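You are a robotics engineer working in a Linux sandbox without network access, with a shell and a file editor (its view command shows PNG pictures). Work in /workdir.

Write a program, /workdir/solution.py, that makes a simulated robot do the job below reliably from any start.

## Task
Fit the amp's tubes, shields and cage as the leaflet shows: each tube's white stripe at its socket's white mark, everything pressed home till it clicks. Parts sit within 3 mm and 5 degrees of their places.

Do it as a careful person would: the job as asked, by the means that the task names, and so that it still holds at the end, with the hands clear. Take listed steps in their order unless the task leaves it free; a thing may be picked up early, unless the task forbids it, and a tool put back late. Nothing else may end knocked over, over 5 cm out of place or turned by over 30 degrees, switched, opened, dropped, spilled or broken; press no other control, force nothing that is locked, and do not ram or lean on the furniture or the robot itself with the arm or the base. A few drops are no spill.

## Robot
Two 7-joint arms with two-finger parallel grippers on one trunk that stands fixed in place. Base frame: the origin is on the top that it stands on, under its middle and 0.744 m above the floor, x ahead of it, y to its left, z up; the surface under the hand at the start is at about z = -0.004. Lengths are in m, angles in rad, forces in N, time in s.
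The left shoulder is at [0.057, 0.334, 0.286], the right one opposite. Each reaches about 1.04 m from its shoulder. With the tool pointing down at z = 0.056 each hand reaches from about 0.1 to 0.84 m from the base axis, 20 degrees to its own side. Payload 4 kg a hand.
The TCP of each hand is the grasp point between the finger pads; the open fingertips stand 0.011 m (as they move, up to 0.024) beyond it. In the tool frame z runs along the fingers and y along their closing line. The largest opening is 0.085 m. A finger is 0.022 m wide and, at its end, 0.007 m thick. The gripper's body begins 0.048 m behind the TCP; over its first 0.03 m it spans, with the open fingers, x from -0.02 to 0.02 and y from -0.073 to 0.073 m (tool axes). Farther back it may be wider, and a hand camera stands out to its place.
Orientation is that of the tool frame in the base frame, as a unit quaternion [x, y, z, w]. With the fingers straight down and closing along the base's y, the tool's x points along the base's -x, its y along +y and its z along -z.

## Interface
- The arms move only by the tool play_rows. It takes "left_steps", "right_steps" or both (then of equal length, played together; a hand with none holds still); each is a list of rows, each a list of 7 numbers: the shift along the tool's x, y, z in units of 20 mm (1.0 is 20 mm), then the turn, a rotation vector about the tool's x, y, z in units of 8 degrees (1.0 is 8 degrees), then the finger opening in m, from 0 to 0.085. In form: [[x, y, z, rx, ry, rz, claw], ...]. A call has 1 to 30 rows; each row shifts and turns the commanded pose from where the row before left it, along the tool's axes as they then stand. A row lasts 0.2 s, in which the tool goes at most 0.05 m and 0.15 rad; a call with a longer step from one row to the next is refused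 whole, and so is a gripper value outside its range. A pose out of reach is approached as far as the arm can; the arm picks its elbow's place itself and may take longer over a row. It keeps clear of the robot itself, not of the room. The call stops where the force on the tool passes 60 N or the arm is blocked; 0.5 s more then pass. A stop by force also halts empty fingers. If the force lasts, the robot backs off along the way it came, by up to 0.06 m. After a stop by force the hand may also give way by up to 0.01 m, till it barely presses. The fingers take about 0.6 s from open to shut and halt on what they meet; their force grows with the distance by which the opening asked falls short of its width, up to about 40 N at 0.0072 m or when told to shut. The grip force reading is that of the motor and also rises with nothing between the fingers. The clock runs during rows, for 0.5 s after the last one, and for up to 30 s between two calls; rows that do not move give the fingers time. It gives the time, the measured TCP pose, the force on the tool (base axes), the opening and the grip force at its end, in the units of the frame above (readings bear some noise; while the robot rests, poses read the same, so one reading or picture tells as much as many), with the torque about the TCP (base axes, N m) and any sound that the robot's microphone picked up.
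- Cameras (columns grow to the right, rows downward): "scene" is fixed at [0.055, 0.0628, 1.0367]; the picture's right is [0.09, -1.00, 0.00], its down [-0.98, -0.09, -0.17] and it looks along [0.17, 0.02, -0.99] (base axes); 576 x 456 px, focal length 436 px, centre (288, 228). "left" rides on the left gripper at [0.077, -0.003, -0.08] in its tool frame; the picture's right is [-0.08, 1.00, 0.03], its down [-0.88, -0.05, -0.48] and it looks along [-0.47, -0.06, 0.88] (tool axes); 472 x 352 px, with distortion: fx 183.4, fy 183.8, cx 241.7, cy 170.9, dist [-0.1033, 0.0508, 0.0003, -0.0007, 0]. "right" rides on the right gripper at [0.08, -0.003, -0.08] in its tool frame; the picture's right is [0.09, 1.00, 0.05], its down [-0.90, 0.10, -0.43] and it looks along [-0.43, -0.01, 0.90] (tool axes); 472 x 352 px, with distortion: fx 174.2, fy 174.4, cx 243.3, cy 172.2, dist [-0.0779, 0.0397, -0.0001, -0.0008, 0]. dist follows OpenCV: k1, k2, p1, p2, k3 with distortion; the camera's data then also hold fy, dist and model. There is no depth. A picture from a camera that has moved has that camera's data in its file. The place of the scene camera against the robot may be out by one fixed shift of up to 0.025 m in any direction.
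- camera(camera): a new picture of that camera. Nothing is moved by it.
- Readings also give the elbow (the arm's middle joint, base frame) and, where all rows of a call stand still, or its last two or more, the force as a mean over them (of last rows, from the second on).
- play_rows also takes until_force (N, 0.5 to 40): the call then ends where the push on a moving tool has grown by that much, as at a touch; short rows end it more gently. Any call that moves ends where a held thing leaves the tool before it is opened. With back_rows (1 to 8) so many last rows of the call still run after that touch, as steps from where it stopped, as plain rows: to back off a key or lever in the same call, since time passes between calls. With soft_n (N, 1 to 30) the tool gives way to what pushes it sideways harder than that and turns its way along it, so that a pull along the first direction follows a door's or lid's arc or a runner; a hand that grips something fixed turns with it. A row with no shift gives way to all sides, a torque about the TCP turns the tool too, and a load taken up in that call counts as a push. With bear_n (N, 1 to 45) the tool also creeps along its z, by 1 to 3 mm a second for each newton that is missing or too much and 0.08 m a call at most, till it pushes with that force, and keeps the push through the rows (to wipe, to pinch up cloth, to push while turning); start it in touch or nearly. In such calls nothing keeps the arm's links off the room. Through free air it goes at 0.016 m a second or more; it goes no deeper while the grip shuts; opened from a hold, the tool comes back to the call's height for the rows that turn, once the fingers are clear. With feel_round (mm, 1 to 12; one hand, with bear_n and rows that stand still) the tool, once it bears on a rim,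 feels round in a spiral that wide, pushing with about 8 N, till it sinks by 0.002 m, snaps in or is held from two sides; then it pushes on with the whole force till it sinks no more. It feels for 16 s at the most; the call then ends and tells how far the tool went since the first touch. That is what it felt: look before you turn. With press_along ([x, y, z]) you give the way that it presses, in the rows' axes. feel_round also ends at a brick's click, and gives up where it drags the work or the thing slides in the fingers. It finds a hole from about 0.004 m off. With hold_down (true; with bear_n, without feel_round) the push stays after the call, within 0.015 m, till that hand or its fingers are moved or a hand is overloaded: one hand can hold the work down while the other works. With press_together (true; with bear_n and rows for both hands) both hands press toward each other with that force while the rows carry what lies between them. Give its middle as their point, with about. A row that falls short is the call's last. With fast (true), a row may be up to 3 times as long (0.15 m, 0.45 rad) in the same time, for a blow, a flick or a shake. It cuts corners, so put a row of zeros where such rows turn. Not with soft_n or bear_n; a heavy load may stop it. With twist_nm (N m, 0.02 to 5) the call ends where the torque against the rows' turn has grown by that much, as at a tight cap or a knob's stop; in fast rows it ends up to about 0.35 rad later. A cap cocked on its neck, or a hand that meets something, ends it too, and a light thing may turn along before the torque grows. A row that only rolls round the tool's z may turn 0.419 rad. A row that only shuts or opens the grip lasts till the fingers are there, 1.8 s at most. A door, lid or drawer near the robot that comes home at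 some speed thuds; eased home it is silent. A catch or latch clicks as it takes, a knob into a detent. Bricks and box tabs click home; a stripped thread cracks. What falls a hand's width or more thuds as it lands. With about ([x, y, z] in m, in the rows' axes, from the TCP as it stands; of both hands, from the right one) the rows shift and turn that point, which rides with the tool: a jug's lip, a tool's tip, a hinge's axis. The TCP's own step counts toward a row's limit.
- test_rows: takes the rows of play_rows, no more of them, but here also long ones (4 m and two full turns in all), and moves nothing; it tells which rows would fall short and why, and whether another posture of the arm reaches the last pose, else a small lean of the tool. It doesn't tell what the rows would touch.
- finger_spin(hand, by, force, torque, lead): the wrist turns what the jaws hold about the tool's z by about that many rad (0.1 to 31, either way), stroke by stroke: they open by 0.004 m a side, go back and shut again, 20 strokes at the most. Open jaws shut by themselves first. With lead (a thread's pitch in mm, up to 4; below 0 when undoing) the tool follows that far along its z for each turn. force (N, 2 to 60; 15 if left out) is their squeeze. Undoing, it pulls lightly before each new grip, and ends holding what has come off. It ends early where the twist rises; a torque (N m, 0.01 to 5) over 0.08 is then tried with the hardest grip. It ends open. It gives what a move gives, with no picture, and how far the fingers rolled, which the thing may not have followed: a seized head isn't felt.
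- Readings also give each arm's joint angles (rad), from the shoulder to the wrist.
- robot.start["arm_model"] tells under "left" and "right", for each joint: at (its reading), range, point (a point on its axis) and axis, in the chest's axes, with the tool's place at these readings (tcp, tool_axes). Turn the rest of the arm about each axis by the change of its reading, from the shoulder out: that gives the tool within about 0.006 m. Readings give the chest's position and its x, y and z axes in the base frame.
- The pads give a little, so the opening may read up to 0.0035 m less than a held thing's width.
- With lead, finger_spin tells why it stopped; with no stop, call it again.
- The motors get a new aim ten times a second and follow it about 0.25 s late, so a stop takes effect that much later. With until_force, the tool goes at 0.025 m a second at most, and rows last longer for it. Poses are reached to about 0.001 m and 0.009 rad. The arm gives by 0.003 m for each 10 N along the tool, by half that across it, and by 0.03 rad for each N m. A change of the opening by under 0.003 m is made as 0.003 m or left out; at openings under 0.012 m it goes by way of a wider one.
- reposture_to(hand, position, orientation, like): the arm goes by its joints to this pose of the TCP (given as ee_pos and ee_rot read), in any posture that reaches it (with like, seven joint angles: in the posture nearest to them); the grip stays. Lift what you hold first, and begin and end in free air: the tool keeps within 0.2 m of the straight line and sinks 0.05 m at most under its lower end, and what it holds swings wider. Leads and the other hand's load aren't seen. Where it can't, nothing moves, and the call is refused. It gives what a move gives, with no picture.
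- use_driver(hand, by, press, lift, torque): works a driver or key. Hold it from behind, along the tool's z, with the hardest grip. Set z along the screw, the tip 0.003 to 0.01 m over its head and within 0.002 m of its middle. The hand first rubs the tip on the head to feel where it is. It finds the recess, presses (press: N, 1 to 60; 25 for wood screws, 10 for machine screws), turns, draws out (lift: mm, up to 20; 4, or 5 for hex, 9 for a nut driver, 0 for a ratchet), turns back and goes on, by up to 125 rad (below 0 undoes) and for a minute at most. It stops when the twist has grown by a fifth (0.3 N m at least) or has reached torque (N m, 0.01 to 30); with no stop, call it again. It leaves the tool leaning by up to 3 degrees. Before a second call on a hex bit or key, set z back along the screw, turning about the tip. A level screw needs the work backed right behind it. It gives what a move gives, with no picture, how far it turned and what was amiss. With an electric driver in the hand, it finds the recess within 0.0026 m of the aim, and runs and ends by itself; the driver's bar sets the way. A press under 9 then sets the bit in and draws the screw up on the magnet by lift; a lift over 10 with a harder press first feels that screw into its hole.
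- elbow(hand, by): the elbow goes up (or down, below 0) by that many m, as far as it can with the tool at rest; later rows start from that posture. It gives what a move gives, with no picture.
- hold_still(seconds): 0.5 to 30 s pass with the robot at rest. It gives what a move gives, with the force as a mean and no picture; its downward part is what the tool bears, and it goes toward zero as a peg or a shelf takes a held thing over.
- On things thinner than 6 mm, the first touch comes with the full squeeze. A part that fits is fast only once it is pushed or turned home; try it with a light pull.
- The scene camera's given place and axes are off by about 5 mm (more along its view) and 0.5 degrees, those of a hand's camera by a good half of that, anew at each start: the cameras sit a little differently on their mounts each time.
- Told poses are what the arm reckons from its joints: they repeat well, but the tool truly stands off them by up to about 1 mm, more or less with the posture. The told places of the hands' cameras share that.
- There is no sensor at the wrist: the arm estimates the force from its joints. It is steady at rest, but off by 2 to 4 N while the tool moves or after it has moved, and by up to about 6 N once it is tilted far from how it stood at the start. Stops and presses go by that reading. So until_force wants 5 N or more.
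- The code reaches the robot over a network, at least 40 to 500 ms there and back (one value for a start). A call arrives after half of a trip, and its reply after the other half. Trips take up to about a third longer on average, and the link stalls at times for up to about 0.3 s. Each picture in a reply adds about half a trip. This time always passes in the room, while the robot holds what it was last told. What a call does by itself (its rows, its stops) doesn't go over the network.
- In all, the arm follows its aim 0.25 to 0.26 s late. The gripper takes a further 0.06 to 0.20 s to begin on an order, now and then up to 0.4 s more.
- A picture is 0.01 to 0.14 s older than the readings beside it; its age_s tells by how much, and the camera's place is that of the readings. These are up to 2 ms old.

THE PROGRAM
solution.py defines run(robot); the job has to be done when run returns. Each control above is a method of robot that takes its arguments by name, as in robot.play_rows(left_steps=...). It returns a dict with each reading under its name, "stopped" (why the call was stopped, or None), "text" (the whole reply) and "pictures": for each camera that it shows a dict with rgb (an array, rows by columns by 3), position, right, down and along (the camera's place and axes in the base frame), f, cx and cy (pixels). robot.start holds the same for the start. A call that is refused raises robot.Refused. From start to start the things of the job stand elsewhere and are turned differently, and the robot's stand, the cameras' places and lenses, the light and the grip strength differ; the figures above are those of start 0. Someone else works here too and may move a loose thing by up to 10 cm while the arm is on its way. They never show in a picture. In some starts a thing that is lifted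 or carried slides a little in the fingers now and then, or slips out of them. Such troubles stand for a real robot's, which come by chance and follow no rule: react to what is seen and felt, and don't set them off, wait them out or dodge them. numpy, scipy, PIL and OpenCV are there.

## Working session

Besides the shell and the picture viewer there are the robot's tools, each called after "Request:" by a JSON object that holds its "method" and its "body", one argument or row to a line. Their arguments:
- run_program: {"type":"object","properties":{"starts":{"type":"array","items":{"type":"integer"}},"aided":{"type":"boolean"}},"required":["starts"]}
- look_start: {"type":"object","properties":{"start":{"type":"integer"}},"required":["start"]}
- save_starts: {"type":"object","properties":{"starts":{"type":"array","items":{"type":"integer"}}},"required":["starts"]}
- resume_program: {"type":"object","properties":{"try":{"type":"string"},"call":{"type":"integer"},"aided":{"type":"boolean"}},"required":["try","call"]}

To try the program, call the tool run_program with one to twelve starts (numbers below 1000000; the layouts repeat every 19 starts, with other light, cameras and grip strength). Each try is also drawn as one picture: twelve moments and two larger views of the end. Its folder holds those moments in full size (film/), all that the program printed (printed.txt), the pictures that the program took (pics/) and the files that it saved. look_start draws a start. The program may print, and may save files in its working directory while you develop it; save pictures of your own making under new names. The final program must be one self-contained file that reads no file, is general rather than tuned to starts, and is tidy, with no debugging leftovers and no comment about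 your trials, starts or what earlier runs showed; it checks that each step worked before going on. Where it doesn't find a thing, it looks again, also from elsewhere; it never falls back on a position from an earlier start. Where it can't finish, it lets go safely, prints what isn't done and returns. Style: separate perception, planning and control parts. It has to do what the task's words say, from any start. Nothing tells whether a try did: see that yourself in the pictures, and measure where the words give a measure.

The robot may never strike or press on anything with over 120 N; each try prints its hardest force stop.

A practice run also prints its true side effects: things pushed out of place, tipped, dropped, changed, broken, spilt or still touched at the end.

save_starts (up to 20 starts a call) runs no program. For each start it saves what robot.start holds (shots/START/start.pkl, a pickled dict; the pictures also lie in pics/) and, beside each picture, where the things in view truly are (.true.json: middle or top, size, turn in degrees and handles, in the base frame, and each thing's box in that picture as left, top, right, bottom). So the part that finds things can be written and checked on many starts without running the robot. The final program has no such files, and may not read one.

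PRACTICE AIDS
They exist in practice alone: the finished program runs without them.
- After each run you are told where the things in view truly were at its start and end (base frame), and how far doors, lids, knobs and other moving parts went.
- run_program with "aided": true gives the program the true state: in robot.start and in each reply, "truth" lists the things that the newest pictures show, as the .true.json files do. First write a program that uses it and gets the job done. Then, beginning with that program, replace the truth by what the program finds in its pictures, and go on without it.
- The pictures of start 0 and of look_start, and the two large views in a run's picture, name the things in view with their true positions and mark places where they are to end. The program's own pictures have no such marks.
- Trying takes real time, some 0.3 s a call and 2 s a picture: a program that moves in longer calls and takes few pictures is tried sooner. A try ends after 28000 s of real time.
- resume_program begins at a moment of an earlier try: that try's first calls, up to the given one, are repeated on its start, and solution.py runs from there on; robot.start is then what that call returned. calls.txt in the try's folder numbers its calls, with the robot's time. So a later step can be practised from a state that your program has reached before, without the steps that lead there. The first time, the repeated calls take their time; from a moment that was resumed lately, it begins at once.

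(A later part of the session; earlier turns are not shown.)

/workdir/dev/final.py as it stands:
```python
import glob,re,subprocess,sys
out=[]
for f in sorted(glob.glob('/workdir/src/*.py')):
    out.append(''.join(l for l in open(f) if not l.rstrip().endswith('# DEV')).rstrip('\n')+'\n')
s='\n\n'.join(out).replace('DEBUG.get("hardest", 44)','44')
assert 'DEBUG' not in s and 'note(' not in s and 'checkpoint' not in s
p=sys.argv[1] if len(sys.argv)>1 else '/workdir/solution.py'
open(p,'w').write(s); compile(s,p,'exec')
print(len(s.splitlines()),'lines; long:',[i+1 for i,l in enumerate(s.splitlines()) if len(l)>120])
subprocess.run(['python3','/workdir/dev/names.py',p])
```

```bash
cd /workdir && cat src/u_job.py src/s_scout.py; python3 dev/final.py dev/final_038.py
```

```text
# ======================================================================================
# The job
# ======================================================================================

class Job:
    """Takes the leaflet's steps in order, and repeats what does not work."""

    def __init__(self, robot):
        self.body = Body(robot)
        self.scout = Scout(self.body)
        self.handler = Handler(self.body, self.scout)
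        self.steps = list(STEPS)

    def persist(self, action, tries):
        """Repeats an action until it goes through. Tells if it did."""
        for attempt in range(tries):
            self.body.attempt = attempt
            checkpoint(self)  # DEV
            try:
                action()
                return True
            except Setback as setback:
                print(f"Setback: {setback}.")
                note("setback", text=str(setback))  # DEV
                self.handler.recover()
        return False

    def fit_next(self):
        """Carries the next step on from wherever it stands."""
        scout, handler, bench = self.scout, self.handler, self.scout.bench
        if handler.held is not None and handler.patience <= 0:
            handler.patience = 3
            handler.put_down()
        if handler.held is None:
            if not scout.is_surveyed:
                scout.survey()
            handler.pick(bench.next_seat().kind)
        if not is_top_hold(handler.held):
            handler.hand_over()
        if scout.is_amp_in_doubt:
            scout.park(handler.hand)
            scout.look_at_seat(other(handler.hand), bench.next_seat())
            handler.sight = None
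        if handler.sight is None and not handler.inspect() and self.body.attempt < 6:
            handler.regrip()
        handler.insert(bench.next_seat())

    def verify(self):
        """Looks whether the part that clicked last sits as it should."""
        scout, bench = self.scout, self.scout.bench
        seat = bench.seated[-1]
        self.clear_hands()
        views = scout.look_at_seat(hands_for(seat.middle)[self.body.attempt % 2], seat)
        found = fit_part(seat, [slide(0.003 * way) for way in (EX, EY)], views, bench.screens(seat))
        stripe = stripe_angle(found, views[:2], bench.screens(seat)) if seat.kind.is_tube else 0.0
        note("verify", part=seat, found=found, views=views, bench=bench, score=found.score, shift=found.middle - seat.middle, stripe=stripe and np.degrees(stripe), followed=DEBUG["amp"])  # DEV
        if found.score < FOUND / 2 or np.linalg.norm(found.middle - seat.middle) > 0.003:
            raise Setback(f"the {seat.kind.name} is not seen on its seat")
        if stripe is None or abs(stripe) > np.radians(5):
            raise Setback(f"the stripe of the {seat.kind.name} is not seen at its mark")

    def clear_hands(self):
        for hand in HANDS:
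            self.scout.park(hand)
            if hand != self.handler.hand:
                self.body.grip(hand, OPEN)

    def work(self):
        is_ready, doubtful = self.persist(self.scout.find_amp, 4), []
        while is_ready and self.steps and self.persist(self.fit_next, 16):
            kind, _ = self.steps.pop(0)
            if not self.persist(self.verify, 3):
                doubtful.append(kind.name)
        if self.handler.held is not None:
            self.persist(self.handler.put_down, 4)
        self.persist(self.clear_hands, 3)
        if doubtful:
            print("Clicked, but not seen to sit right:", ", ".join(doubtful))
        if self.steps:
            print("Not fitted:", ", ".join(kind.name for kind, _ in self.steps))
        else:
            print("All parts have clicked home.")


def run(robot):
    Job(robot).work()
# ======================================================================================
# Control: looking about
# ======================================================================================

# Where along the row of sockets to look, from which azimuth and elevation, and the camera's rolls.
CALIBRATION_VIEWS = [(0.03, 115, 48, range(0, 360, 30)), (0.06, 180, 62, range(0, 360, 30)),
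                     (-0.06, 180, 62, range(0, 360, 30)), (0.02, 180, 80, (0, 15, -15)),
                     (0, 180, 85, (90, 75, 105)), (-0.02, 180, 80, (180, 165, 195))]


def overhead(distance):
    """Camera offsets: straight above if the arm gets there, else leaning."""
    return [distance * EZ, (distance + 0.04) * EZ] + [
        distance * bearing(azimuth, np.radians(elevation)) / np.sin(np.radians(elevation))
        for elevation in (70, 50) for azimuth in angles_to(360, 90)]


def aslant(distance, azimuth, elevation):
    """Camera offsets near a bearing, which is given in degrees."""
    return [(distance + more) * bearing(np.radians(azimuth + aside), np.radians(elevation + higher))
            for more, higher in ((0, 0), (0.03, 12)) for aside in (0, 25, -25)]


def azimuth_of(way):
    return np.degrees(np.arctan2(way[1], way[0]))


def hands_for(point):
    """Both hands, the nearer first."""
    return HANDS if point[1] > 0 else HANDS[::-1]


class Scout:
    """Takes the hands about the bench, and keeps what their cameras have found."""

    def __init__(self, body):
        self.body, self.bench = body, None
        self.is_surveyed = self.is_amp_in_doubt = self.has_part_fallen = False

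    def solids(self, without=None, headroom=0.04):
        return unknown_room() if self.bench is None else room(self.bench, headroom) + self.bench.solids(without)

    def travel(self, hand, tool, posture):
        self.body.travel(hand, tool, posture, self.solids())

    def aim_camera(self, hand, target, offsets, headroom=0.04, rolls=range(0, 360, 30), partner_balls=None):
        """Points a hand's camera at a target from one of the offsets. Tells if the hand got to any."""
        solids = self.solids(headroom=headroom)
        mover = self.body.mover(hand, solids, partner_balls)
        for tool, posture in mover.viewpoints(np.asarray(target, float), offsets, rolls)[:3]:
            with suppress(NoWay):
                self.body.travel(hand, tool, posture, solids)
                return True
        return False

    def look(self, hand, *aim):
        """A list with the picture from an aimed camera, empty if it can't be aimed so."""
        return [self.body.picture(hand)] if self.aim_camera(hand, *aim) else []

    def park(self, hand, tries=4):
        """Takes a hand up and to its side; where it finds no way there, it first edges into the open."""
        body, place = self.body, np.array([0.38, 0.4 if hand == "left" else -0.4, 0.36])
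        if np.linalg.norm(body.tool(hand)[:3, 3] - place) < 0.01:
            return
        mover = body.mover(hand, self.solids())
        tools = [pose(place, DOWN) @ spin(angle) for angle in angles_to(360, 90)]
        for (posture, _), tool in sorted(((reachable(mover, [tool]), tool) for tool in tools), key=lambda o: o[0][1]):
            if posture is not None:
                with suppress(NoWay):
                    return self.travel(hand, tool, posture)
        way_out = pose(body.mover(hand, self.solids()).way_out())
        note("wayout", hand=hand, way=way_out[:3, 3], q=body.posture(hand))  # DEV
        if not tries or body.glide(hand, way_out @ body.aims[hand], 0.005, until_force=12):
            raise NoWay(f"the {hand} arm can't get out of the way")
        self.park(hand, tries - 1)

    def find_amp(self):
        """Finds the amp and the leaflet, and calibrates the hand cameras on the sockets."""
        self.bench, views, amp = None, [], None
        for hand in HANDS:
            self.park(hand)
        for hand, y in (("left", 0.0), ("left", 0.15), ("right", -0.15), ("right", 0.0)):
            self.park(other(hand))
            views += self.look(hand, (0.4, y, 0.05) + self.body.variation(0.03), aslant(0.42, 180, 75))
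            if views and (amp := spot_amp(views[-1])) is not None:
                break
        else:
            raise Setback("the amp is not in sight")
        for hand, side in zip(HANDS, (1, -1)):
            self.park(other(hand))
            for y, azimuth in ((0.05, 180), (0.22, 170)):
                target = amp.point([0.2, side * y, 0.1]) + self.body.variation(0.03)
                views += self.look(hand, target, aslant(0.42, side * azimuth, 55))
        if (leaflet := find_leaflet(views, amp)) is None:
            raise Setback("the leaflet is not in sight")
        self.bench, close = Bench(amp, leaflet), []
        for hand, side in (("right", -1), ("left", 1)):
            self.park(other(hand))
            for y, azimuth, elevation, rolls in CALIBRATION_VIEWS:
                offsets = [distance * bearing(np.radians(side * azimuth), np.radians(elevation))
                           for distance in (0.17, 0.195, 0.22)]
                close += self.look(hand, amp.point([0, side * y, SOCKET_TOP]), offsets, 0.105, rolls)
        if (amp := calibrate(close, amp, self.body.mounts)) is None:
            raise Setback("the sockets are not seen well enough")
        self.bench = Bench(amp, find_leaflet(views, amp) or leaflet)
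        note("amp", amp=amp, leaflet=self.bench.leaflet, views=views + close, mounts=self.body.mounts, support=DEBUG["leaflet"])  # DEV

    def survey(self):
        """Looks over the whole bench for the wanted parts, and again from other places if one is missing."""
        bench, wanted, views = self.bench, self.bench.wanted(), []
        for shift in (0.0, 0.065):
            places = grid(np.arange(0.13, 0.6, 0.13) - shift, np.arange(-0.35, 0.43, 0.14) - shift, [bench.amp.bench])
            places += EY * bench.amp.frame[1, 3] / 2 + self.body.variation(0.03)
            places = [place for place in places if bench.leaflet.distance(place + 0.05 * EZ) > 0]
            for hand in HANDS:
                self.park(other(hand))
                for place in sorted((p for p in places if hands_for(p)[0] == hand), key=lambda p: abs(p[1])):
                    views += self.look(hand, place, overhead(0.26), 0.115)
            bench.locate_holder(views)
            if bench.holder is not None and wanted[0].is_tube:
                views += self.look_at_holder()
            bench.survey(views, self.has_part_fallen)
            note("survey", bench=bench, views=views, wanted=wanted, found=[(p.kind.name, round(p.score, 2), p.middle) for p in bench.loose])  # DEV
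            if sum(part.score > FOUND for part in bench.loose) == len(wanted):
                break
        self.is_surveyed = True

    def look_at_holder(self):
        holder, views = self.bench.holder, []
        hand = hands_for(holder[:3, 3])[0]
        self.park(other(hand))
        for azimuth, x in ((90, 0.05), (90, -0.05), (-90, 0)):
            offsets = aslant(0.25, azimuth_of(holder[:3, 0]) + azimuth, 48)
            views += self.look(hand, carry(holder, [x, 0, 0.05]), offsets, 0.115)
        return views

    def examine(self, part):
        """Fits a loose part anew from close by, and finds which end is its top."""
        bench, views = self.bench, []
        distance = 0.21 if part.kind is CAGE else 0.17
        azimuths = azimuth_of(part.axis) + np.array((0, 180, 90) if part.kind is SHIELD else (45, 165, 285))
        for hand in hands_for(part.middle):
            self.park(other(hand))
            for offsets in [overhead(distance)] + [aslant(distance, azimuth, 52) for azimuth in azimuths]:
                views += self.look(hand, part.middle + self.body.variation(0.015), offsets)
            if len(views) > 2:
                break
        found = refine(part, views, bench.screens(part))
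        note("examine", part=part, found=found, views=views, screens=bench.screens(part), score=found.score, shift=found.middle - part.middle, ends=None if part.kind.is_tube else DEBUG.get("ends"))  # DEV
        rivals = [refine(Part(kind, part.scale, part.frame), views, bench.screens(part)).score
                  for kind in TUBES if part.kind.is_tube and kind is not part.kind]
        if found.score < max(rivals + [FOUND]):
            bench.mistaken.append(part)
            raise Setback(f"the {part.kind.name} is not where it was expected")
        part.frame, part.score = found.frame, found.score
        bench.refit_near(part, views)

    def confirm(self, part, hand):
        """A last look before a hand closes in, since someone may have moved the part."""
        views = [self.body.picture(hand)]
        seen = fit_part(part, [slide(0.002 * way) for way in (EX, EY)], views)
        note("confirm", part=part, found=seen, views=views, score=seen.score, like=likeness(seen, views), shift=seen.middle - part.middle)  # DEV
        if seen.score + 0.25 * np.sqrt(likeness(seen, views)) < 0.3:
            raise Setback(f"the {part.kind.name} has moved")

    def look_at_load(self, hand, part, partner_balls):
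        """Views of the part in the other hand, from two places on this hand's side."""
        distance, views = {CAGE: 0.23, SHIELD: 0.19}.get(part.kind, 0.18), []
        for azimuths in ((60, 70, 80), (120, 110, 100)):
            offsets = [(distance + more) * bearing(*np.radians([azimuth if hand == "left" else -azimuth, elevation]))
                       for azimuth, more, elevation in grid(azimuths, (0, 0.04), (35, 20))]
            if self.aim_camera(hand, part.point(EZ * part.kind.anchor), offsets, partner_balls=partner_balls):
                views.append(self.body.picture(hand))
        return views

    def look_at_seat(self, hand, seat):
        """Views of a seat from the amp's front and from above. They also show if the amp has shifted."""
        bench, views = self.bench, []
        target = seat.point(EZ * 0.03) + self.body.variation(0.02)
        for aside in (-30, 30):
            offsets = aslant(0.24 if seat.kind is CAGE else 0.18, azimuth_of(-bench.amp.frame[:3, 0]) + aside, 48)
            views += self.look(hand, target, offsets)
        views += self.look(hand, bench.amp.point([0, 0, SOCKET_TOP]), overhead(0.25))
        if not bench.follow_amp(views):
            raise Setback("the amp is not where it was")
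        self.is_amp_in_doubt = False
        return views
undefined {}
unused {}
long []
3073 lines; long: [1001]
```

```bash
cd /workdir && sed -n 1001p dev/final_038.py && cat src/n_world.py
```

```text
        around = [ndimage.shift(self.busy, way[:2] * radius / self.STEP, order=1) for way in heading(angles_to(360, 20))]
# ======================================================================================
# Planning: room to move
# ======================================================================================

NO_BALLS = np.empty((0, 4))
MAST = pose((-0.005, 0, 0.12), turn(EY * -0.245))
MAST_ZONE = block(MAST, (-0.11, -0.11, 0.2), (0.11, 0.11, 0.9), True)


def trunk_solids():
    """The mast between the robot's arms, and the plates that they stand on."""
    return [block(pose(), (-0.06, -0.056, -0.02), (0.052, 0.056, 0.1), True),
            *(block(pose((0.057, y, 0)), (-0.05, -0.05, -0.02), (0.05, 0.05, 0.017)) for y in (-0.334, 0.334)),
            block(pose(), (-0.12, -0.032, 0.09), (0.078, 0.032, 0.135)),
            block(MAST, (-0.028, -0.028, 0), (0.028, 0.028, 0.9), True)]


def unknown_room():
    """What to keep clear of before anything has been seen."""
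    return trunk_solids() + [block(pose(), (-1, -2, -1), (2, 2, 0.15)), block(pose(), (0.45, -2, -1), (2, 2, 0.29)),
                             block(pose(), (0.64, -2, -1), (2, 2, 2))]


def room(bench, headroom):
    """The bench top with headroom over it, the wall behind the leaflet, and the unseen sides."""
    page = bench.leaflet
    foot = pose(carry(page.frame, page.half * [-1, 0, -1]), axes_from(EZ, page.frame[:3, 0]))
    return [block(pose(), (-1, -2, -1), (2, 2, bench.amp.bench + headroom)), block(foot, (0.21, -2, -1), (2, 2, 2)),
            block(pose(), (0.4, 0.53, -1), (2, 2, 0.29)), block(pose(), (-1, 0.56, -1), (2, 2, 0.08)),
            block(pose(), (-1, -2, -1), (2, -0.58, 0.15))]


def fingertip(width):
    """How far the fingertips stand beyond the TCP at an opening."""
    return np.sqrt(0.0575 ** 2 - (width / 2 - 0.0057) ** 2) - 0.033


def hand_balls(width, camera):
    """Balls (x, y, z, radius) in the tool frame that fill out a hand with its camera."""
    tip, half = fingertip(width), width / 2
    swing = 0.695 - np.arcsin((half - 0.0057) / 0.0575)
    crank = np.array([0.0306 + 0.0317 * np.cos(swing - 0.12), -0.0835 + 0.0317 * np.sin(swing - 0.12)])
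    side = [(x, half + radius - 0.0005, tip - back, radius) for back, radius in ((0.0035, 0.0042), (0.01, 0.0052))
            for x in (radius - 0.0117, 0, 0.0117 - radius)]
    side += [(x, half + 0.007, tip - 0.019, 0.007) for x in (-0.005, 0.005)]
    side += [(x, half + 0.009, tip - 0.031, 0.009) for x in (-0.004, 0.004)]
    side += [(0, half + 0.017, tip - 0.043, 0.011)]
    for y, z in np.linspace([half + 0.0075, tip - 0.0445], [0.0132, -0.0775], 4)[:3]:
        side += [(x, y, z, 0.0075) for x in (-0.013, 0.013)]
    for y, z in np.linspace([half + 0.0255, tip - 0.051], crank, 3):
        side += [(x, y, z, 0.01) for x in (-0.006, 0.006)]
    side += [(x, 0.021, -0.086, 0.023) for x in (-0.009, 0.009)]
    side += [(0.052, 0.028, -0.158, 0.024), (-0.04, 0.008, -0.1, 0.022)]
    side = np.array(side)
    middle = [(0, 0, -0.115, 0.043), (0, 0, -0.155, 0.046), (0.052, 0, -0.158, 0.024),
              (*(camera + [0.006, 0, -0.014]), 0.026)]
    return np.vstack([side, side * [1, -1, 1, 1], middle])


def place_balls(frames, balls):
    """The balls as they stand at each of the poses."""
    frames = frames.reshape(-1, 4, 4)
    centres = balls[:, :3] @ frames[:, :3, :3].transpose(0, 2, 1) + frames[:, None, :3, 3]
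    return np.concatenate([centres, np.broadcast_to(balls[:, 3:], centres.shape[:2] + (1,))], -1)


def link_balls(points):
    """Balls along the upper arm, the forearm and the wrist, from the joints' points."""
    balls = []
    for start, end, shares, radius in ((1, 3, np.linspace(0, 1, 8), 0.062),
                                       (3, 5, np.linspace(0.17, 1, 6), 0.054),
                                       (5, 6, (0.33, 0.66), 0.046)):
        for share in shares:
            centre = points[:, start] + share * (points[:, end] - points[:, start])
            balls.append(np.column_stack([centre, np.full(len(centre), radius)]))
    return np.stack(balls, 1)


def gap_to_solids(balls, solids, horizon=0.06):
    """For each set of balls its least distance to the solids, up to the horizon."""
    gaps = np.full(len(balls), horizon)
    low, high = balls[..., :3].min(0), balls[..., :3].max(0)
    spread = np.linalg.norm(high - low, axis=1) / 2 + balls[0, :, 3]
    for solid in solids:
        near = solid.distance((low + high) / 2) - spread < horizon
        if near.any():
            gaps = np.minimum(gaps, (solid.distance(balls[:, near, :3]) - balls[:, near, 3]).min(1))
    return gaps


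def gap_to_balls(balls, others):
    """For each set of balls its least distance to other balls."""
    squares = ((balls[..., :3] ** 2).sum(-1)[..., None] + (others[..., :3] ** 2).sum(-1)[..., None, :]
               - 2 * balls[..., :3] @ np.swapaxes(others[..., :3], -1, -2))
    return (np.sqrt(np.maximum(squares, 0)) - balls[..., 3:] - others[..., None, :, 3]).min((1, 2))


@dataclass
class Stance:
    """How an arm stands: its posture, its opening and the balls of its load in the tool frame.

    The trail holds the postures by which it came, the latest first.
    """
    arm: Arm
    camera: np.ndarray
    posture: np.ndarray
    width: float
    load: np.ndarray = field(default_factory=NO_BALLS.copy)
    trail: tuple = ()
    attempt: int = 0

    def hand(self):
        return np.vstack([hand_balls(self.width, self.camera[:3, 3]), self.load])

    def balls(self):
        points, _, tools = self.arm.forward(self.posture)
        return np.vstack([link_balls(points)[0], place_balls(tools, self.hand())[0]])

    def sweep_to(self, tool):
        """The balls of the arm on a short way to a tool pose."""
        postures = np.linspace(self.posture, self.arm.settle(self.posture, tool)[0][0], 4)
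        return np.vstack([replace(self, posture=posture).balls() for posture in postures])

    def column(self):
        return block(pose(self.arm.shoulder), (-0.052, -0.052, -0.4), (0.052, 0.052, 0), True)


class Mover:
    """Plans for one arm among the solids, while the other arm stands still."""

    MARGIN = 0.015
    WEIGHTS = np.array([1.0, 1.2, 0.8, 1.0, 0.6, 0.6, 0.25])

    def __init__(self, stance, partner, solids, partner_balls=None):
        self.stance, self.arm, self.solids = stance, stance.arm, solids
        self.columns = [stance.column(), partner.column(), MAST_ZONE]
        self.hand = stance.hand()
        self.others = partner.balls() if partner_balls is None else partner_balls

    def arm_gaps(self, postures):
        """Clearance of the links, of the hand from its own arm, and of the posture from awkward ones.

        Awkward are singular postures, and those in which the fingers point upward.
        """
        points, _, tools = self.arm.forward(postures)
        links, hand = link_balls(points), place_balls(tools, self.hand)
        gaps = [gap_to_solids(links[:, 1:], self.solids), gap_to_solids(links[:, 8:], self.columns),
                gap_to_solids(hand, self.columns), gap_to_balls(hand, links[:, :7]),
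                self.arm.leverage(postures), 0.25 * (0.11 - tools[:, 2, 2])]
        if len(self.others):
            gaps.append(gap_to_balls(links, self.others))
        return np.min(gaps, axis=0)

    def hand_gaps(self, tools):
        hand = place_balls(tools, self.hand)
        gaps = gap_to_solids(hand, self.solids + self.columns)
        return np.minimum(gaps, gap_to_balls(hand, self.others)) if len(self.others) else gaps

    def gaps(self, postures):
        return np.minimum(self.arm_gaps(postures), self.hand_gaps(self.arm.forward(postures)[2]))

    def effort(self, postures):
        """Joint travel from the present posture, with a surcharge on awkward postures."""
        travel = np.linalg.norm((postures - self.stance.posture) * self.WEIGHTS, axis=1)
        twisted = np.maximum(np.abs(postures[:, [0, 2, 4]]) - [1.6, 2.0, 1.9], 0).sum(1)
        cramped = np.maximum(0.25 - self.arm.slack(postures), 0)
        return travel + 1.5 * twisted + 4 * cramped + 0.5 * np.maximum(np.abs(postures[:, 1]) - 1.1, 0)

    def options(self, tool, margin=MARGIN):
        """Clear postures for a tool pose and their efforts, the best first."""
        postures = self.arm.postures(tool)
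        if not len(postures):
            return postures, np.empty(0)
        gaps = self.arm_gaps(postures)
        efforts = self.effort(postures) + 20 * np.maximum(0.045 - gaps, 0)
        order = [i for i in np.argsort(efforts) if gaps[i] > margin]
        return postures[order], efforts[order]

    def follow(self, posture, tools, margin=0.008):
        """The posture after straight moves through the tool poses; None if the arm can't follow."""
        trail = []
        for tool in tools:
            for step in interpolate(self.arm.forward(posture)[2][0], tool, 0.03, 0.3):
                (posture,), (reached,) = self.arm.settle(posture, step, 3)
                if not reached or self.arm.slack(posture) < 0.05:
                    return None
                trail.append(posture)
        return posture if self.arm_gaps(np.array(trail)).min() > margin else None

    def _between(self, a, b):
        return np.linspace(a, b, int(np.abs((b - a) * self.WEIGHTS).sum() / 0.05) + 3)

    def route(self, goal):
        """Postures that lead to the goal by straight joint moves; None if none are found."""
        start = self.stance.posture
        ends = np.array([start, goal])
        end_gaps = self.gaps(ends) - 0.001

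        def is_clear(a, b):
            postures = self._between(a, b)
            away = np.linalg.norm((postures[:, None] - ends) * self.WEIGHTS, axis=-1)
            needed = np.minimum(0.022, (end_gaps + 0.03 * away).min(1))
            return all((self.gaps(postures[i::3]) > needed[i::3]).all() for i in range(3))

        path = [start, goal] if is_clear(start, goal) else self._search(goal, is_clear)
        if path is None:
            return None
        path = self._shorten(path, is_clear)
        return [posture for a, b in zip(path, path[1:]) for posture in self._legs(a, b)]

    def _search(self, goal, is_clear):
        """Grows a tree of clear moves from each end until the two meet; in need also from the way back."""
        way_back, random = [self.stance.posture, *self.stance.trail], np.random.default_rng(self.stance.attempt)
        trees = [[way_back[:1]], [[goal]]]
        for attempt in range(500):
            if attempt == 60:
                clear = list(takewhile(lambda leg: is_clear(*leg), zip(way_back, way_back[1:])))
                trees[0] += [way_back[:count + 2] for count in range(len(clear))]
            grown, facing = trees[attempt % 2], trees[1 - attempt % 2]
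            branch = grown[random.integers(len(grown)) if attempt > 12 else 0]
            if attempt < 6 or attempt % 3 == 0:
                shift = random.normal(0, 0.01 * min(attempt, 7), 3) + EZ * (0.06 + 0.04 * (attempt // 2 % 3))
                tool = pose(shift) @ self.arm.forward(branch[-1])[2][0]
                new = self.arm.settle(branch[-1], tool)[0][0]
            else:
                pull = random.uniform(0, 0.7, 7) * (facing[0][0] - branch[-1])
                new = branch[-1] + pull + random.normal(0, 0.25, 7)
            new = np.clip(new, self.arm.low + 0.1, self.arm.high - 0.1)
            if new[3] < 0.4 or min(abs(new[1]), abs(new[5])) < 0.15 or not is_clear(branch[-1], new):
                continue
            grown.append(branch + [new])
            for twig in sorted(facing, key=lambda b: np.linalg.norm((b[-1] - new) * self.WEIGHTS))[:3]:
                if is_clear(new, twig[-1]):
                    path = grown[-1] + twig[::-1]
                    return path[::-1] if attempt % 2 else path
        return None

    @staticmethod
    def _shorten(path, is_clear):
        kept = [0]
        while kept[-1] < len(path) - 1:
            here = kept[-1]
            kept.append(next(i for i in range(len(path) - 1, here, -1)
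                             if i == here + 1 or is_clear(path[here], path[i])))
        return [path[i] for i in kept]

    def _legs(self, a, b):
        """Splits a joint move until the tool keeps near the straight line on each leg."""
        trace = self.arm.forward(np.linspace(a, b, 13))[2][:, :3, 3]
        bulge = np.linalg.norm(trace - np.linspace(trace[0], trace[-1], 13), axis=1).max()
        if bulge < 0.12 and trace[:, 2].min() > min(trace[0, 2], trace[-1, 2]) - 0.03:
            return [b]
        return self._legs(a, (a + b) / 2) + self._legs((a + b) / 2, b)

    def way_out(self):
        """The short shift of the tool that gains the most room."""
        shifts = 0.04 * unit(grid((-1, 0, 1), (-1, 0, 1), (0.5, 2)))
        tool = self.arm.forward(self.stance.posture)[2][0]
        postures, reached = self.arm.settle(np.tile(self.stance.posture, (len(shifts), 1)),
                                            np.array([pose(shift) @ tool for shift in shifts]))
        return shifts[np.argmax(self.gaps(postures) + reached + 0.1 * shifts[:, 2])]

    def viewpoints(self, target, offsets, rolls):
        """Tool poses and postures that put the camera at one of the offsets from the target.

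        Earlier offsets are preferred. The target shows in the half that the fingers leave free.
        """
        sight = self.stance.camera @ pose(axes=turn(EX * 0.2))
        found = []
        for rank, offset in enumerate(offsets):
            eye = pose(target + offset, axes_from(-np.asarray(offset), EY))
            tools = np.array([eye @ spin(roll) @ inverse(sight) for roll in np.radians(rolls)])
            for tool in tools[self.hand_gaps(tools) > self.MARGIN]:
                postures, efforts = self.options(tool)
                if len(postures):
                    found.append((efforts[0] + 0.6 * rank, tool, postures[0]))
            if len(found) > 2 and min(f[0] for f in found) < 0.6 * rank + 1.6:
                break
        return [(tool, posture) for _, tool, posture in sorted(found, key=lambda f: f[0])]
```

```bash
cd /workdir && cat src/f_bench.py
```

```text
# ======================================================================================
# Perception: what lies on the bench
# ======================================================================================

class Map:
    """A plan of part of the bench at one height, each spot taken from the views most above it.

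    It holds each spot's colour, and how busy the pictures are there.
    """

    STEP = 0.002

    def __init__(self, views, centre, reach, solids):
        self.sheet = sheet_at(pose(centre), reach, self.STEP)
        total = np.zeros(self.sheet.shape, np.float32)
        weight, rises = np.zeros((2, *self.sheet.shape[:2]), np.float32)
        for view in views:
            steep = unit(view.eye - self.sheet)[..., 2]
            near = steep > 0.7
            tone, seen = view.plan_view(self.sheet[near], solids)
            share = seen * steep[near] ** 12 / (view.eye[2] - centre[2]) ** 4
            light = np.full(near.shape, np.nan)
            light[near] = np.where(seen, np.log(tone.mean(-1) + 0.15), np.nan)
            rises[near] += np.nan_to_num(np.hypot(*np.gradient(light))[near]) * share
            total[near] += tone * share[:, None]
            weight[near] += share
        self.seen = weight > 0
        self.tone = np.where(self.seen[..., None], total / np.maximum(weight, 1e-9)[..., None], np.float32(1))
        self.busy = rises / np.maximum(weight, 1e-9)

    def outside(self, solids, margin):
        free = self.seen.copy()
        for solid in solids:
            free[free] = solid.distance(self.sheet[free]) > margin
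        return free

    def rings(self, radius, count):
        """The places round which the plan is busiest all along a circle."""
        around = [ndimage.shift(self.busy, way[:2] * radius / self.STEP, order=1) for way in heading(angles_to(360, 20))]
        return [self.sheet[tuple(cell)] for cell in peaks(np.percentile(around, 20, axis=0), 5, 0)[:count]]

    @staticmethod
    def vivid(tone):
        logs = np.log(tone + 0.15)
        return logs + 1.5 * (logs - logs.mean(-1, keepdims=True))

    def matches(self, patches, scale, angles, free, count):
        """The places and headings at which the plan correlates best with a sketch made of patches."""
        logs = self.vivid(self.tone) * free[..., None]
        powers = np.dstack([free, logs.mean(-1), (logs ** 2).mean(-1)]).astype(np.float32)
        local = sheet_at(pose(), scale * np.hypot(max(np.abs(patches[0][:2])), patches[0][2]) + 0.002, self.STEP)
        scores = []
        for angle in angles:
            along, across, _ = np.moveaxis(local @ turn(EZ * angle) / scale, -1, 0)
            sketch, window = np.full(local.shape, patches[0][3]), None
            for start, end, half, tone in patches:
                inside = np.minimum(np.minimum(along - start, end - along), half - np.abs(across))
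                cover = ramp(inside, -self.STEP, self.STEP)
                window = np.float32(cover / cover.sum()) if window is None else window
                sketch += cover[..., None] * (tone - sketch)
            sketch = self.vivid(sketch)
            sketch -= (sketch.mean(-1) * window).sum()
            share, mean, square = np.moveaxis(correlate(powers, window), -1, 0)
            mean /= np.maximum(share, 0.1)
            product = sum(correlate(logs[..., i], sketch[..., i] * window) for i in range(3)) / 3
            product -= mean * correlate(powers[..., 0], sketch.mean(-1) * window)
            variance = np.maximum(square - share * mean ** 2, 0) + 0.01
            scores.append(product / np.sqrt(variance * ((sketch ** 2).mean(-1) * window).sum()) * (share > 0.55))
        turned = np.argmax(scores, axis=0)
        cells = peaks(np.max(scores, axis=0), 5, 0.25)[:count]
        DEBUG["ncc"] = np.max(scores, axis=0)[tuple(cells.T)]  # DEV
        return [(self.sheet[tuple(cell)], angles[turned[tuple(cell)]]) for cell in cells]


def sketch_of(kind):
    """How a lying part looks from above: patches (from, to, half width, tone) about its anchor."""
    top, side = kind.length, max(kind.radius, kind.half_width)
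    if kind.is_tube:
        base = np.array(kind.base_tone)
        patches = [(-0.005, top + 0.008, side + 0.007, 0.8), (0, PINS, 0.003, base), (PINS, BASE_TOP, side, base),
                   (*LABEL, side - 0.003, base + 0.1), (PINS, BASE_TOP, 0.005, base + 0.55),
                   (BASE_TOP, top, kind.top_radius, 0.58), (BASE_TOP, 0.041, 0.005, 0.85)]
    elif kind is SHIELD:
        patches = [(-0.012, top + 0.012, side + 0.008, 0.85), (0, top, side, 1.0), (0, top, 0.009, 2.0)]
    else:
        patches = [(-0.03, top + 0.03, side + 0.03, 0.85), (-0.005, top + 0.005, side + 0.005, 0.4)]
    return [(start - kind.anchor, end - kind.anchor, half, tone) for start, end, half, tone in patches]


LID_SKETCH = [(-0.026, 0.026, 0.026, 0.9), (-0.015, 0.015, 0.015, 1.6), (-0.006, 0.006, 0.006, 0.4)]
HOLDER_SKETCH = [(-0.135, 0.135, 0.045, 0.85), (-0.12, 0.12, 0.03, 0.4), (-0.119, 0.119, 0.0245, (1.35, 1.0, 0.7))]
HOLDER_SKETCH += [(x - 0.009, x + 0.009, 0.009, 0.4) for x, _, _ in HOLDER_HOLES]


def find_clutter(plan, bench_height, known):
    """Boxes round whatever stands out from the bench top and is none of the known solids."""
    free = plan.outside(known, 0.003)
    logs = np.log(plan.tone + 0.15)
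    filled = np.where(free[..., None], logs, blur(logs * free[..., None], 12) / (blur(free, 12)[..., None] + 1e-6))
    ground = cv2.medianBlur(np.uint8(np.clip(filled * 80 + 140, 0, 255)), 45) / 80 - 1.75
    odd = filled - ground
    level = odd.mean(-1)
    glint = cv2.dilate(np.uint8((blur(level, 1) - blur(level, 3) > 0.17) & plan.outside(known, 0.008)), disc(5))
    mask = np.uint8(((np.ptp(odd, axis=-1) > 0.2) | (level > 0.3) | (glint > 0)) & free)
    mask = ndimage.binary_fill_holes(cv2.morphologyEx(mask, cv2.MORPH_CLOSE, disc(2))) & free
    labels, count = ndimage.label(cv2.morphologyEx(np.uint8(mask), cv2.MORPH_OPEN, disc(3)))
    solids = []
    for label in range(1, count + 1):
        centre, size, angle = cv2.minAreaRect(np.float32(plan.sheet[labels == label][:, :2]))
        is_small = max(size) < 0.036
        half = np.full(2, 0.013) if is_small else np.array(size) / 2 + 0.001
        solids.append(block(pose((*centre, bench_height)) @ spin(np.radians(angle)),
                            (*-half, 0), (*half, 0.017 if is_small else 0.032), is_small))
    return solids


def find_leaflet(views, amp):
    """The leaflet that leans behind the amp, as a solid."""
    def outline(_):
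        corners = PAGE_WIDTH / 2 * np.outer([1, -1, -1, 1, 1], EY) + PAGE_HEIGHT * np.outer([0, 0, 1, 1, 0], EZ)
        return np.vstack([straight(a, b, 0.025) for a, b in zip(corners, corners[1:])])

    def fit(frame, rounds):
        foot = frame[:3, 3]
        grow = 0.06 * (pose(-foot) - np.diag([0, 0, 0, 1]))
        return fit_outline(outline, frame, on_bench(foot, 0.022, 0.09) + [grow, slide(EZ * 0.008)],
                           views, amp.solids()[:2], rounds)

    views = nearest_views(views, amp.point([0.2, 0, 0.12]), (), 6)
    guesses = [amp.frame @ pose((0.12 * amp.scale + x, y, 0)) @ spin(angle) @ pose(axes=turn(EY * PAGE_LEAN))
               for x, y, angle in grid((0.025, 0.065), np.arange(-0.16, 0.17, 0.04), (-0.16, 0, 0.16))]
    fits = sorted((fit(guess, (1.0,)) for guess in guesses), key=lambda f: -f[1])
    frame, support = max((fit(frame, (0.6, 0.3, 0.1)) for frame, _ in fits[:4]), key=lambda f: f[1])
    size = np.linalg.norm(frame[:3, 0])
    DEBUG["leaflet"] = support  # DEV
    if support < 0.3:
        return None
    return block(pose(frame[:3, 3], frame[:3, :3] / size), (-0.002, -size * PAGE_WIDTH / 2 - 0.002, 0),
                 (0.16, size * PAGE_WIDTH / 2 + 0.002, size * PAGE_HEIGHT + 0.005))


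def find_holder(plan, views, amp, solids):
    """The pose of the wooden tube holder, or None."""
    fits = []
    for place, angle in plan.matches(HOLDER_SKETCH, amp.scale, angles_to(180, 6), plan.seen, 6):
        guess = pose((*place[:2], amp.bench)) @ spin(angle)
        fits.append(fit_holder(guess, nearest_views(views, place, solids, 6), amp, solids, 0.02))
    frame, support = max(fits, key=lambda fit: fit[1], default=(None, 0))
    DEBUG["holder"] = DEBUG["ncc"][0], support  # DEV
    return frame if support > 0.3 else None


def fit_holder(frame, views, amp, solids, way):
    return fit_outline(lambda eye: box_outline(eye, *amp.scale * HOLDER), frame,
                       on_bench(frame[:3, 3], way, 5 * way), views, solids, (1.0, 0.4, 0.15))


@dataclass
class Bench:
    """All that is known to stand and lie about, and the parts that a close look did not bear out."""
    amp: Amp
    leaflet: Solid
    holder: np.ndarray = None
    loose: list = field(default_factory=list)
    seated: list = field(default_factory=list)
    clutter: list = field(default_factory=list)
    mistaken: list = field(default_factory=list)

    def screens(self, without=None):
        """The solids that hide things from the cameras."""
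        parts = [part.solid() for part in self.loose + self.seated if part is not without]
        return self.amp.solids()[:2] + [self.leaflet] + trunk_solids() + self.holder_solids()[:1] + parts

    def holder_solids(self):
        boxes = () if self.holder is None else (HOLDER, HOLDER_PAD)
        return [block(self.holder, *self.amp.scale * box) for box in boxes]

    def solids(self, without=None):
        parts = [part.solid() for part in self.loose + self.seated if part is not without]
        return self.amp.solids() + [self.leaflet] + trunk_solids() + self.holder_solids() + parts + self.clutter

    def in_holder(self, part):
        return self.holder is not None and part.is_standing and self.holder_solids()[0].distance(part.frame[:3, 3]) < 0

    def move_holder(self, matrix):
        for part in filter(self.in_holder, self.loose):
            part.frame = matrix @ part.frame
        self.holder = matrix @ self.holder

    def with_holder_moved(self, matrix):
        bench = replace(self, loose=[copy(part) for part in self.loose])
        bench.move_holder(matrix)
        return bench

    def next_seat(self):
        """The part of the next step as it is to sit."""
        kind, place = STEPS[len(self.seated)]
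        return Part(kind, self.amp.scale, pose(self.amp.point(place), self.amp.frame[:3, :3]))

    def wanted(self):
        return [kind for kind, _ in STEPS[len(self.seated):]]

    def headroom(self, part):
        """How far a part has to rise to be clear of its neighbours and of what it covers."""
        return max((covered.length + 0.03 for covered in self.covered_by(part)), default=0.07)

    def covered_by(self, cover):
        return [part for part in self.seated if part is not cover and cover.solid().distance(part.middle) < 0]

    def amp_outline(self, eye):
        """The edges of the chassis, of the empty sockets and of the uncovered seated parts."""
        amp = self.amp
        pieces = [box_outline(eye, *amp.scale * CHASSIS, 0.025)]
        socket = amp.scale * np.array([PLATE[1, 2], SOCKET_TOP, SOCKET_RADIUS])
        for foot in amp.scale * np.outer(SOCKET_Y[len(self.seated):], EY):
            pieces.append(foot + drum_outline(eye - foot, *socket, rims=(False, True)))
        covered = [part for cover in self.seated if not cover.kind.is_tube for part in self.covered_by(cover)]
        for part in self.seated:
            if part not in covered:
                local = inverse(amp.frame) @ part.frame
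                pieces.append(carry(local, part_outline(part, carry(inverse(local), eye))))
        return np.vstack(pieces)

    def fit_amp(self, views, way, solids=(), change=np.zeros(5)):
        guess = self.amp.nudged(change).frame
        freedoms = on_bench(guess[:3, 3], way, 6 * way)
        return fit_outline(self.amp_outline, guess, freedoms, views, solids, (1.0, 0.4, 0.15))

    def follow_amp(self, views):
        """Moves the amp with its parts to where the views show it, if it has shifted. Tells if they show it."""
        frame, support = self.fit_amp(views, 0.01)
        if support < FOUND:
            shifts = np.linspace(-0.09, 0.09, 7)
            frame, support = max((self.fit_amp(views, 0.017, change=change)
                                  for change in grid(shifts, shifts, [0], (-0.2, 0, 0.2), [0])), key=lambda fit: fit[1])
        motion, ends = frame @ inverse(self.amp.frame), np.array([self.amp.socket(0), self.amp.socket(3)])
        DEBUG["amp"] = support, np.linalg.norm(carry(motion, ends) - ends, axis=1).max()  # DEV
        if support > FOUND and np.linalg.norm(carry(motion, ends) - ends, axis=1).max() > 0.0018:
            self.amp.frame = frame
            for part in self.seated:
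                part.frame = motion @ part.frame
        return support > FOUND

    def has_room(self, part, slack):
        """Whether the part's axis keeps off the known solids."""
        axis = carry(part.frame, np.outer(np.linspace(0.25, 0.75, 4), EZ * part.length))
        return min(solid.distance(axis).min() for solid in self.screens()) > part.radius - slack

    def guesses(self, kind, plan, high_plan):
        """Groups of poses worth trying wherever the plans hint at a part, and how far off they may be."""
        amp, free = self.amp, plan.outside(self.screens() + self.holder_solids(), 0.002)
        angles = angles_to(360 if kind.is_tube else 180, 15)
        for place, angle in plan.matches(sketch_of(kind), amp.scale, angles, free, 3 if kind is CAGE else 12):
            poses = lying_poses(kind, amp, place)
            if kind is CAGE:
                yield poses + standing_poses(kind, amp, place), 0.022
            elif kind is SHIELD:
                yield [part for part in poses if abs(part.axis @ heading(angle)) > 0.9], 0.009
            else:
                yield [part for part in poses if self.has_room(part, 0.009)], 0.004
        if kind.is_tube:
            for cell in peaks(blur(plan.busy * free, 3.5), 5, 0)[:10]:
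                poses = staggered(lying_poses(kind, amp, plan.sheet[tuple(cell)]), -0.001)
                yield [part for part in poses if self.has_room(part, 0.012)], 0.007
        if kind is SHIELD:
            lids = [place for place, _ in high_plan.matches(LID_SKETCH, amp.scale, [0.0], high_plan.seen, 10)]
            for place in lids + high_plan.rings(amp.scale * SHIELD.radius, 8):
                yield standing_poses(kind, amp, place), 0.006

    def guesses_on_amp(self, views):
        """The same for the part of the next step, if that has fallen onto the chassis or onto its seat."""
        seat = self.next_seat()
        plans = [self.plan(views, CHASSIS[1, 2] + height) for height in (0.016, SHIELD.length)]
        for plan in plans:
            plan.seen &= self.amp.is_under(plan.sheet)
        yield from self.guesses(seat.kind, *plans)
        yield [seat.moved(pose(EZ * rise)) for rise in (0.003, 0.007, 0.011)], 0.006

    def fits(self, groups, views):
        screens = self.screens()
        for poses, way in groups:
            seeing = poses and nearest_views(views, poses[0].point(EZ * poses[0].kind.anchor), screens, 5)
            if len(seeing) > 1:
                yield best_fit(poses, seeing, screens, way)

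    def fits_after_fall(self, groups, views):
        """The best fits of a part that may also have landed on the amp, or lean on something."""
        screens = self.screens()
        for part in best_of(self.fits(chain(groups, self.guesses_on_amp(views)), views), 6):
            yield leaning_fit(part, nearest_views(views, part.middle, screens, 5), screens)

    def admit(self, fits, wanted):
        """Takes the best of the fits for loose parts, and strikes them off the wanted list."""
        def rank(part):
            errors = sum(known.kind is part.kind and known.solid().distance(part.middle) < 0 for known in self.mistaken)
            return -part.score * 0.5 ** errors

        for part in sorted(fits, key=rank):
            DEBUG["found"].append(part)  # DEV
            is_on_seat = np.linalg.norm(part.middle - self.next_seat().middle) < 0.015
            has_room = self.has_room(part, 0.008) or part.kind.is_tube and self.in_holder(part) or is_on_seat
            is_new = all(known.solid().distance(part.middle) > 0.005 for known in self.loose)
            if part.score > GLIMPSED and part.kind in wanted and has_room and is_new:
                wanted.remove(part.kind)
                self.loose.append(part)

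    def plan(self, views, height):
        return Map(views, (0.33, 0, self.amp.bench + height * self.amp.scale), (0.39, 0.54), self.screens())

    def locate_holder(self, views):
        self.holder = None
        self.holder = find_holder(self.plan(views, 0.02), views, self.amp, self.screens())

    def survey(self, views, has_part_fallen):
        """Finds the wanted parts and whatever else lies about."""
        wanted, self.loose, self.clutter = self.wanted(), [], []
        DEBUG["found"] = []  # DEV
        holes = [] if self.holder is None else [self.holder @ pose(hole) for hole in self.amp.scale * HOLDER_HOLES]
        in_holes = list(self.fits([([Part(kind, self.amp.scale, hole)], 0.004)
                                   for hole in holes for kind in set(wanted) if kind.is_tube], views))
        self.admit([tube for tube in in_holes if tube.score > FOUND], wanted)
        plan, high_plan = self.plan(views, 0.016), self.plan(views, SHIELD.length)
        for kind in (CAGE, RECTIFIER, PREAMP, POWER, SHIELD):
            if kind in wanted:
                faint = [tube for tube in in_holes if tube.kind is kind]
                groups = list(self.guesses(kind, plan, high_plan))
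                if has_part_fallen and kind is self.next_seat().kind:
                    self.admit([*faint, *self.fits_after_fall(groups, views)], wanted)
                else:
                    self.admit([*faint, *self.fits(groups, views)], wanted)
        DEBUG["plan"] = plan  # DEV
        self.clutter = find_clutter(self.plan(views, 0.015), self.amp.bench, self.solids())

    def refit_near(self, part, views):
        """Fits the holder and the loose parts next to a part anew, from its close views."""
        if self.holder is not None and self.holder_solids()[0].distance(part.middle) < 0.07:
            screens = self.amp.solids() + [loose.solid() for loose in self.loose]
            frame, support = fit_holder(self.holder, views, self.amp, screens, 0.006)
            self.holder = frame if support > 0.3 else self.holder
        for near in self.loose:
            if near is not part and near.solid().distance(part.middle) < 0.07:
                found = best_fit([near], views, self.screens(near), 0.005)
                near.frame = found.frame if found.score > FOUND else near.frame
```

```bash
cd /workdir && cat dev/t_offer.py | head -50; grep -n "plan_handovers" -r dev/*.py src | grep -v -e sol.py -e final_
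```

```text
exec(open('/workdir/dev/util.py').read())
from multiprocessing import Pool
import time
cv2.setNumThreads(1)
def one(f):
    k=pickle.load(open(f,'rb')); name=f.split('/')[3]+'/'+f.split('/')[-1][:3]
    p=k['part']
    key=p.kind.name.split()[0]; T=[t for t in k.get('truth',[]) if key in t['name']]
    if not T: return None
    def err(p):
        w=p.moved(k['views'][-1].tools[k['hand']]); return round(1000*min(np.linalg.norm(t['centre']-w.middle) for t in T))
    V=[v.seen_from(k['hand']) for v in k['views']]; t=time.time()
    f=find_held(p,V)
    return name,p.kind.name,err(k['found']),err(f),np.round(DEBUG['held'],2),round(time.time()-t,1)
with Pool(2) as P: R=[r for r in P.map(one,sorted(glob.glob('/workdir/runs/02*/n/*_offer.pkl'))) if r]
for r in R:
    if max(r[2:4])>=6: print(*r)
print(len(R),np.mean([r[5] for r in R]))
dev/t_fall.py:50:        f=partial(plan_handovers,held,G,P[other(h)],sc.solids(),sc.bench.amp.bench)
dev/t_job_old.py:209:        offer = next(plan_handovers(held, body.stance(giver), body.stance(taker), self.solids(), self.bench.amp.bench), None)
src/t_hands.py:149:        offers = partial(plan_handovers, self.held, body.stance(giver), body.stance(taker), scout.solids(),
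src/p_grasp.py:194:def plan_handovers(held, giver, taker, solids, bench_height, swings):
```

```bash
cd /workdir && cat dev/t_fall.py; cat dev/t_pick.py; cat dev/t_meet.py | head -40
```

```text
exec(open('/workdir/dev/t_pick.py').read().split('def one(n)')[0])
def scene(seed):
    R=np.random.default_rng(seed); n=int(seed%19); j=mk(n); B=j.scout.bench; amp=B.amp
    k=int(R.choice([0,2,3,4,5,4,5,4,5,6,6])); 
    for kind,pl in STEPS[:k]:
        B.seated.append(Part(kind,amp.scale,pose(amp.point(pl),amp.frame[:3,:3])))
        c=[p for p in B.loose if p.kind is kind]
        if c: B.loose.remove(c[0])
    kind=STEPS[k][0]; c=[p for p in B.loose if p.kind is kind]
    if c: B.loose.remove(c[0])
    a=R.uniform(0,6.28); mode=R.choice(['lie']*3+(['up','down'] if not kind.is_tube else [])+(['side'] if kind is CAGE else []))
    axes={'lie':axes_from(heading(a),EZ),'up':turn(EZ*a),'down':turn(EZ*a)@turn(EX*np.pi),'side':axes_from(heading(a),np.cross(heading(a),EZ))}[mode]
    sol=B.solids()+[j.body.stance(h).column() for h in HANDS]
    def gap(p):
        balls=rim_balls(p.solid()) if kind is CAGE else part_balls(p)-[0,0,0,.001]
        g=gap_to_solids(balls[None],sol)[0]
        if kind is CAGE: g=min(g,gap_to_solids((part_balls(p)-[0,0,0,.012])[None],sol)[0])
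        else: g=min(g,gap_to_solids(np.column_stack([carry(p.frame,np.vstack([heading(angles_to(360,30))*p.radius+EZ*z for z in (0.012*kind.is_tube,p.length)])),np.zeros(24)])[None],sol)[0])
        return g
    while True:
        pl=np.array([R.uniform(.12,.4),R.uniform(-.3,.3),0]); p=resting(kind,amp,pl,axes)
        if gap(p)>0 and not amp.is_under(pl): break
    d=heading(R.uniform(0,6.28))
    for s in range(int(R.uniform(0,.12 if kind is CAGE else .4)/.001)):
        q=p.moved(pose(d*.001))
        if gap(q)<0 or q.middle[0]<-.06 or abs(q.middle[1])>.5 or q.middle[0]>.65: break
        p=q
    B.loose.append(p); return j,p,mode
def one(seed):
    j,part,mode=scene(seed); sc=j.scout; hs=np.zeros(3); P={h:parked(j,h) for h in HANDS}
    s=f'{seed} {part.kind.name[:3]} {mode} {part.middle[:2]}'; idx=len(sc.bench.loose)-1; t0=time.time()
    st=lambda part:{h:P[h] for h in hands_for(part.middle)}
    for it in range(4):
        part=sc.bench.loose[idx]
        g=plan_grasp(grasps_of(part),st(part),sc.solids(part, 0))
        s+=f' {g.cost:.1f}{g.hand[0]}' if g else ' none'
        if g and g.cost<2.5+.4*it: break
        sh=plan_shove(part,sc.bench,st(part),hs)
        if not sh: s+=' noshove'; break
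        d,txt=desc(sh,sc.bench); s+=f" [{txt}]"
        if sh.part: part.frame=sh.motions[-1]@part.frame
        else: sc.bench=sc.bench.with_holder_moved(sh.motions[-1]); hs+=d
    if not g: return s+f' FAIL {time.time()-t0:.0f}s'
    h=g.hand
    if Mover(replace(P[h],width=g.opening),P[other(h)],sc.solids()).route(g.posture) is None: s+=' NOROUTE FAIL'
    sc.bench.loose.remove(part)
    held=part.moved(inverse(g.tool)); q=Mover(P[h],P[other(h)],[]).follow(g.posture,[g.tool,pose(EZ*.07)@g.tool],-1)
    G=replace(P[h],posture=q,width=g.width,load=part_balls(held))
    if not is_top_hold(held):
        f=partial(plan_handovers,held,G,P[other(h)],sc.solids(),sc.bench.amp.bench)
        if next(chain(f((.07,-.07)),f((0,))),None) is None: s+=' NOMEET FAIL'
    return s+f' {time.time()-t0:.0f}s'
if __name__=='__main__':
  a=list(map(int,sys.argv[1:]))
  with Pool(2) as PP:
    for s in PP.imap(one,range(*a) if len(a)==2 else a): print(s,flush=True)
exec(open('/workdir/dev/t_show.py').read().split('def one')[0])
def desc(sh,bench):
    c=sh.part.middle if sh.part else bench.holder[:3,3]; m=sh.motions[-1]; d=carry(m,c)-c+rotvec(m[:3,:3])
    return d,f"{sh.means if sh.part else 'H'}:{sh.grasp.hand[0]} {sh.grasp.cost:.1f} {d[0]*1e3:.0f},{d[1]*1e3:.0f},{np.degrees(d[2]):.0f}"
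def one(n):
    j=mk(n); body=j.body; s=f'{n} '; hs=np.zeros(3); sc=j.scout; P={h:parked(j,h) for h in HANDS}
    st=lambda part:{h:P[h] for h in hands_for(part.middle)}
    for kind in WANT:
      for it in range(4):
        opts=[]
        for part in [p for p in sc.bench.loose if p.kind is kind]:
            g=plan_grasp(grasps_of(part),st(part),sc.solids(part, 0))
            opts.append((g.cost if g else 99,part,g))
        if not opts: break
        c,part,g=min(opts,key=lambda o:o[0]); 
        if c>1.5 or it: s+=f' {kind.name[:3]} '+(f'{c:.1f}{g.hand[0]}' if g else f'NONE')
        if c>2.5:
            t=time.time(); sh=plan_shove(part,sc.bench,st(part),hs)
            if sh:
                d,txt=desc(sh,sc.bench); s+=f" [{txt} {time.time()-t:.0f}s]"
                if sh.part: part.frame=sh.motions[-1]@part.frame
                else: sc.bench=sc.bench.with_holder_moved(sh.motions[-1]); hs+=d
                continue
            s+=f' [FAIL {time.time()-t:.0f}s]'
        sc.bench.loose.remove(part)
        break
    return s
if __name__=='__main__':
  with Pool(2) as PP:
    for s in PP.imap(one,list(map(int,sys.argv[1:])) or NUMS): print(s,flush=True)
exec(open('/workdir/dev/util.py').read())
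import time
from multiprocessing import Pool
job=pickle.load(open('/workdir/runs/025_start60/n/ck_1231.pkl','rb')) if os.path.exists('/workdir/runs/025_start60/n/ck_1231.pkl') else None
b=job.body; S=job.scout.solids(); amp=job.scout.bench.amp
def one(a):
    kind,scale=a; kind=list(KN.values())[kind]
    part=Part(kind,scale,pose((0.2,0,0.015),axes_from(EX,EZ))); seen=set(); out=[]
    for g in side_grasps(part):
        h=part.moved(inverse(g.tool)); 
        if abs(g.tool[2,1])>1e-6 or g.opening-g.width<.017: continue
        tips=carry(inverse(h.frame),EZ*fingertip(g.width)); pitch=round(np.degrees(np.arcsin(h.axis[2])))
        depth=np.hypot(*tips[:2])/np.cos(np.radians(pitch))
        if depth<.009: continue
        height=round((tips[2]-depth*h.axis[2])/scale*1000); key=(height,pitch,int(h.axis[0]>0))
        giver=replace(b.stance('left'),width=g.width,load=part_balls(h)); taker=b.stance('right')
        gt=giver.arm.forward(giver.posture)[2][0]
        mover=Mover(replace(taker,width=2*h.radius+.022),replace(giver,load=NO_BALLS),[]); mover.columns=[]
        mover.others=place_balls(gt,replace(giver,load=NO_BALLS).hand())[0]
        gaps=[round(1000*mover.hand_gaps(np.array([r.tool,r.approach])).min()) for r in receiving_grasps(h.moved(gt),gt)]
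        out.append((key,gaps))
    return kind.name,scale,out
for name,scale,out in map(one,[(k,s) for k in range(4) for s in (.93,1.07)]):
    print(name,scale,'blocked:',[(k,max(g)) for k,g in sorted(out) if max(g)<=3])
```

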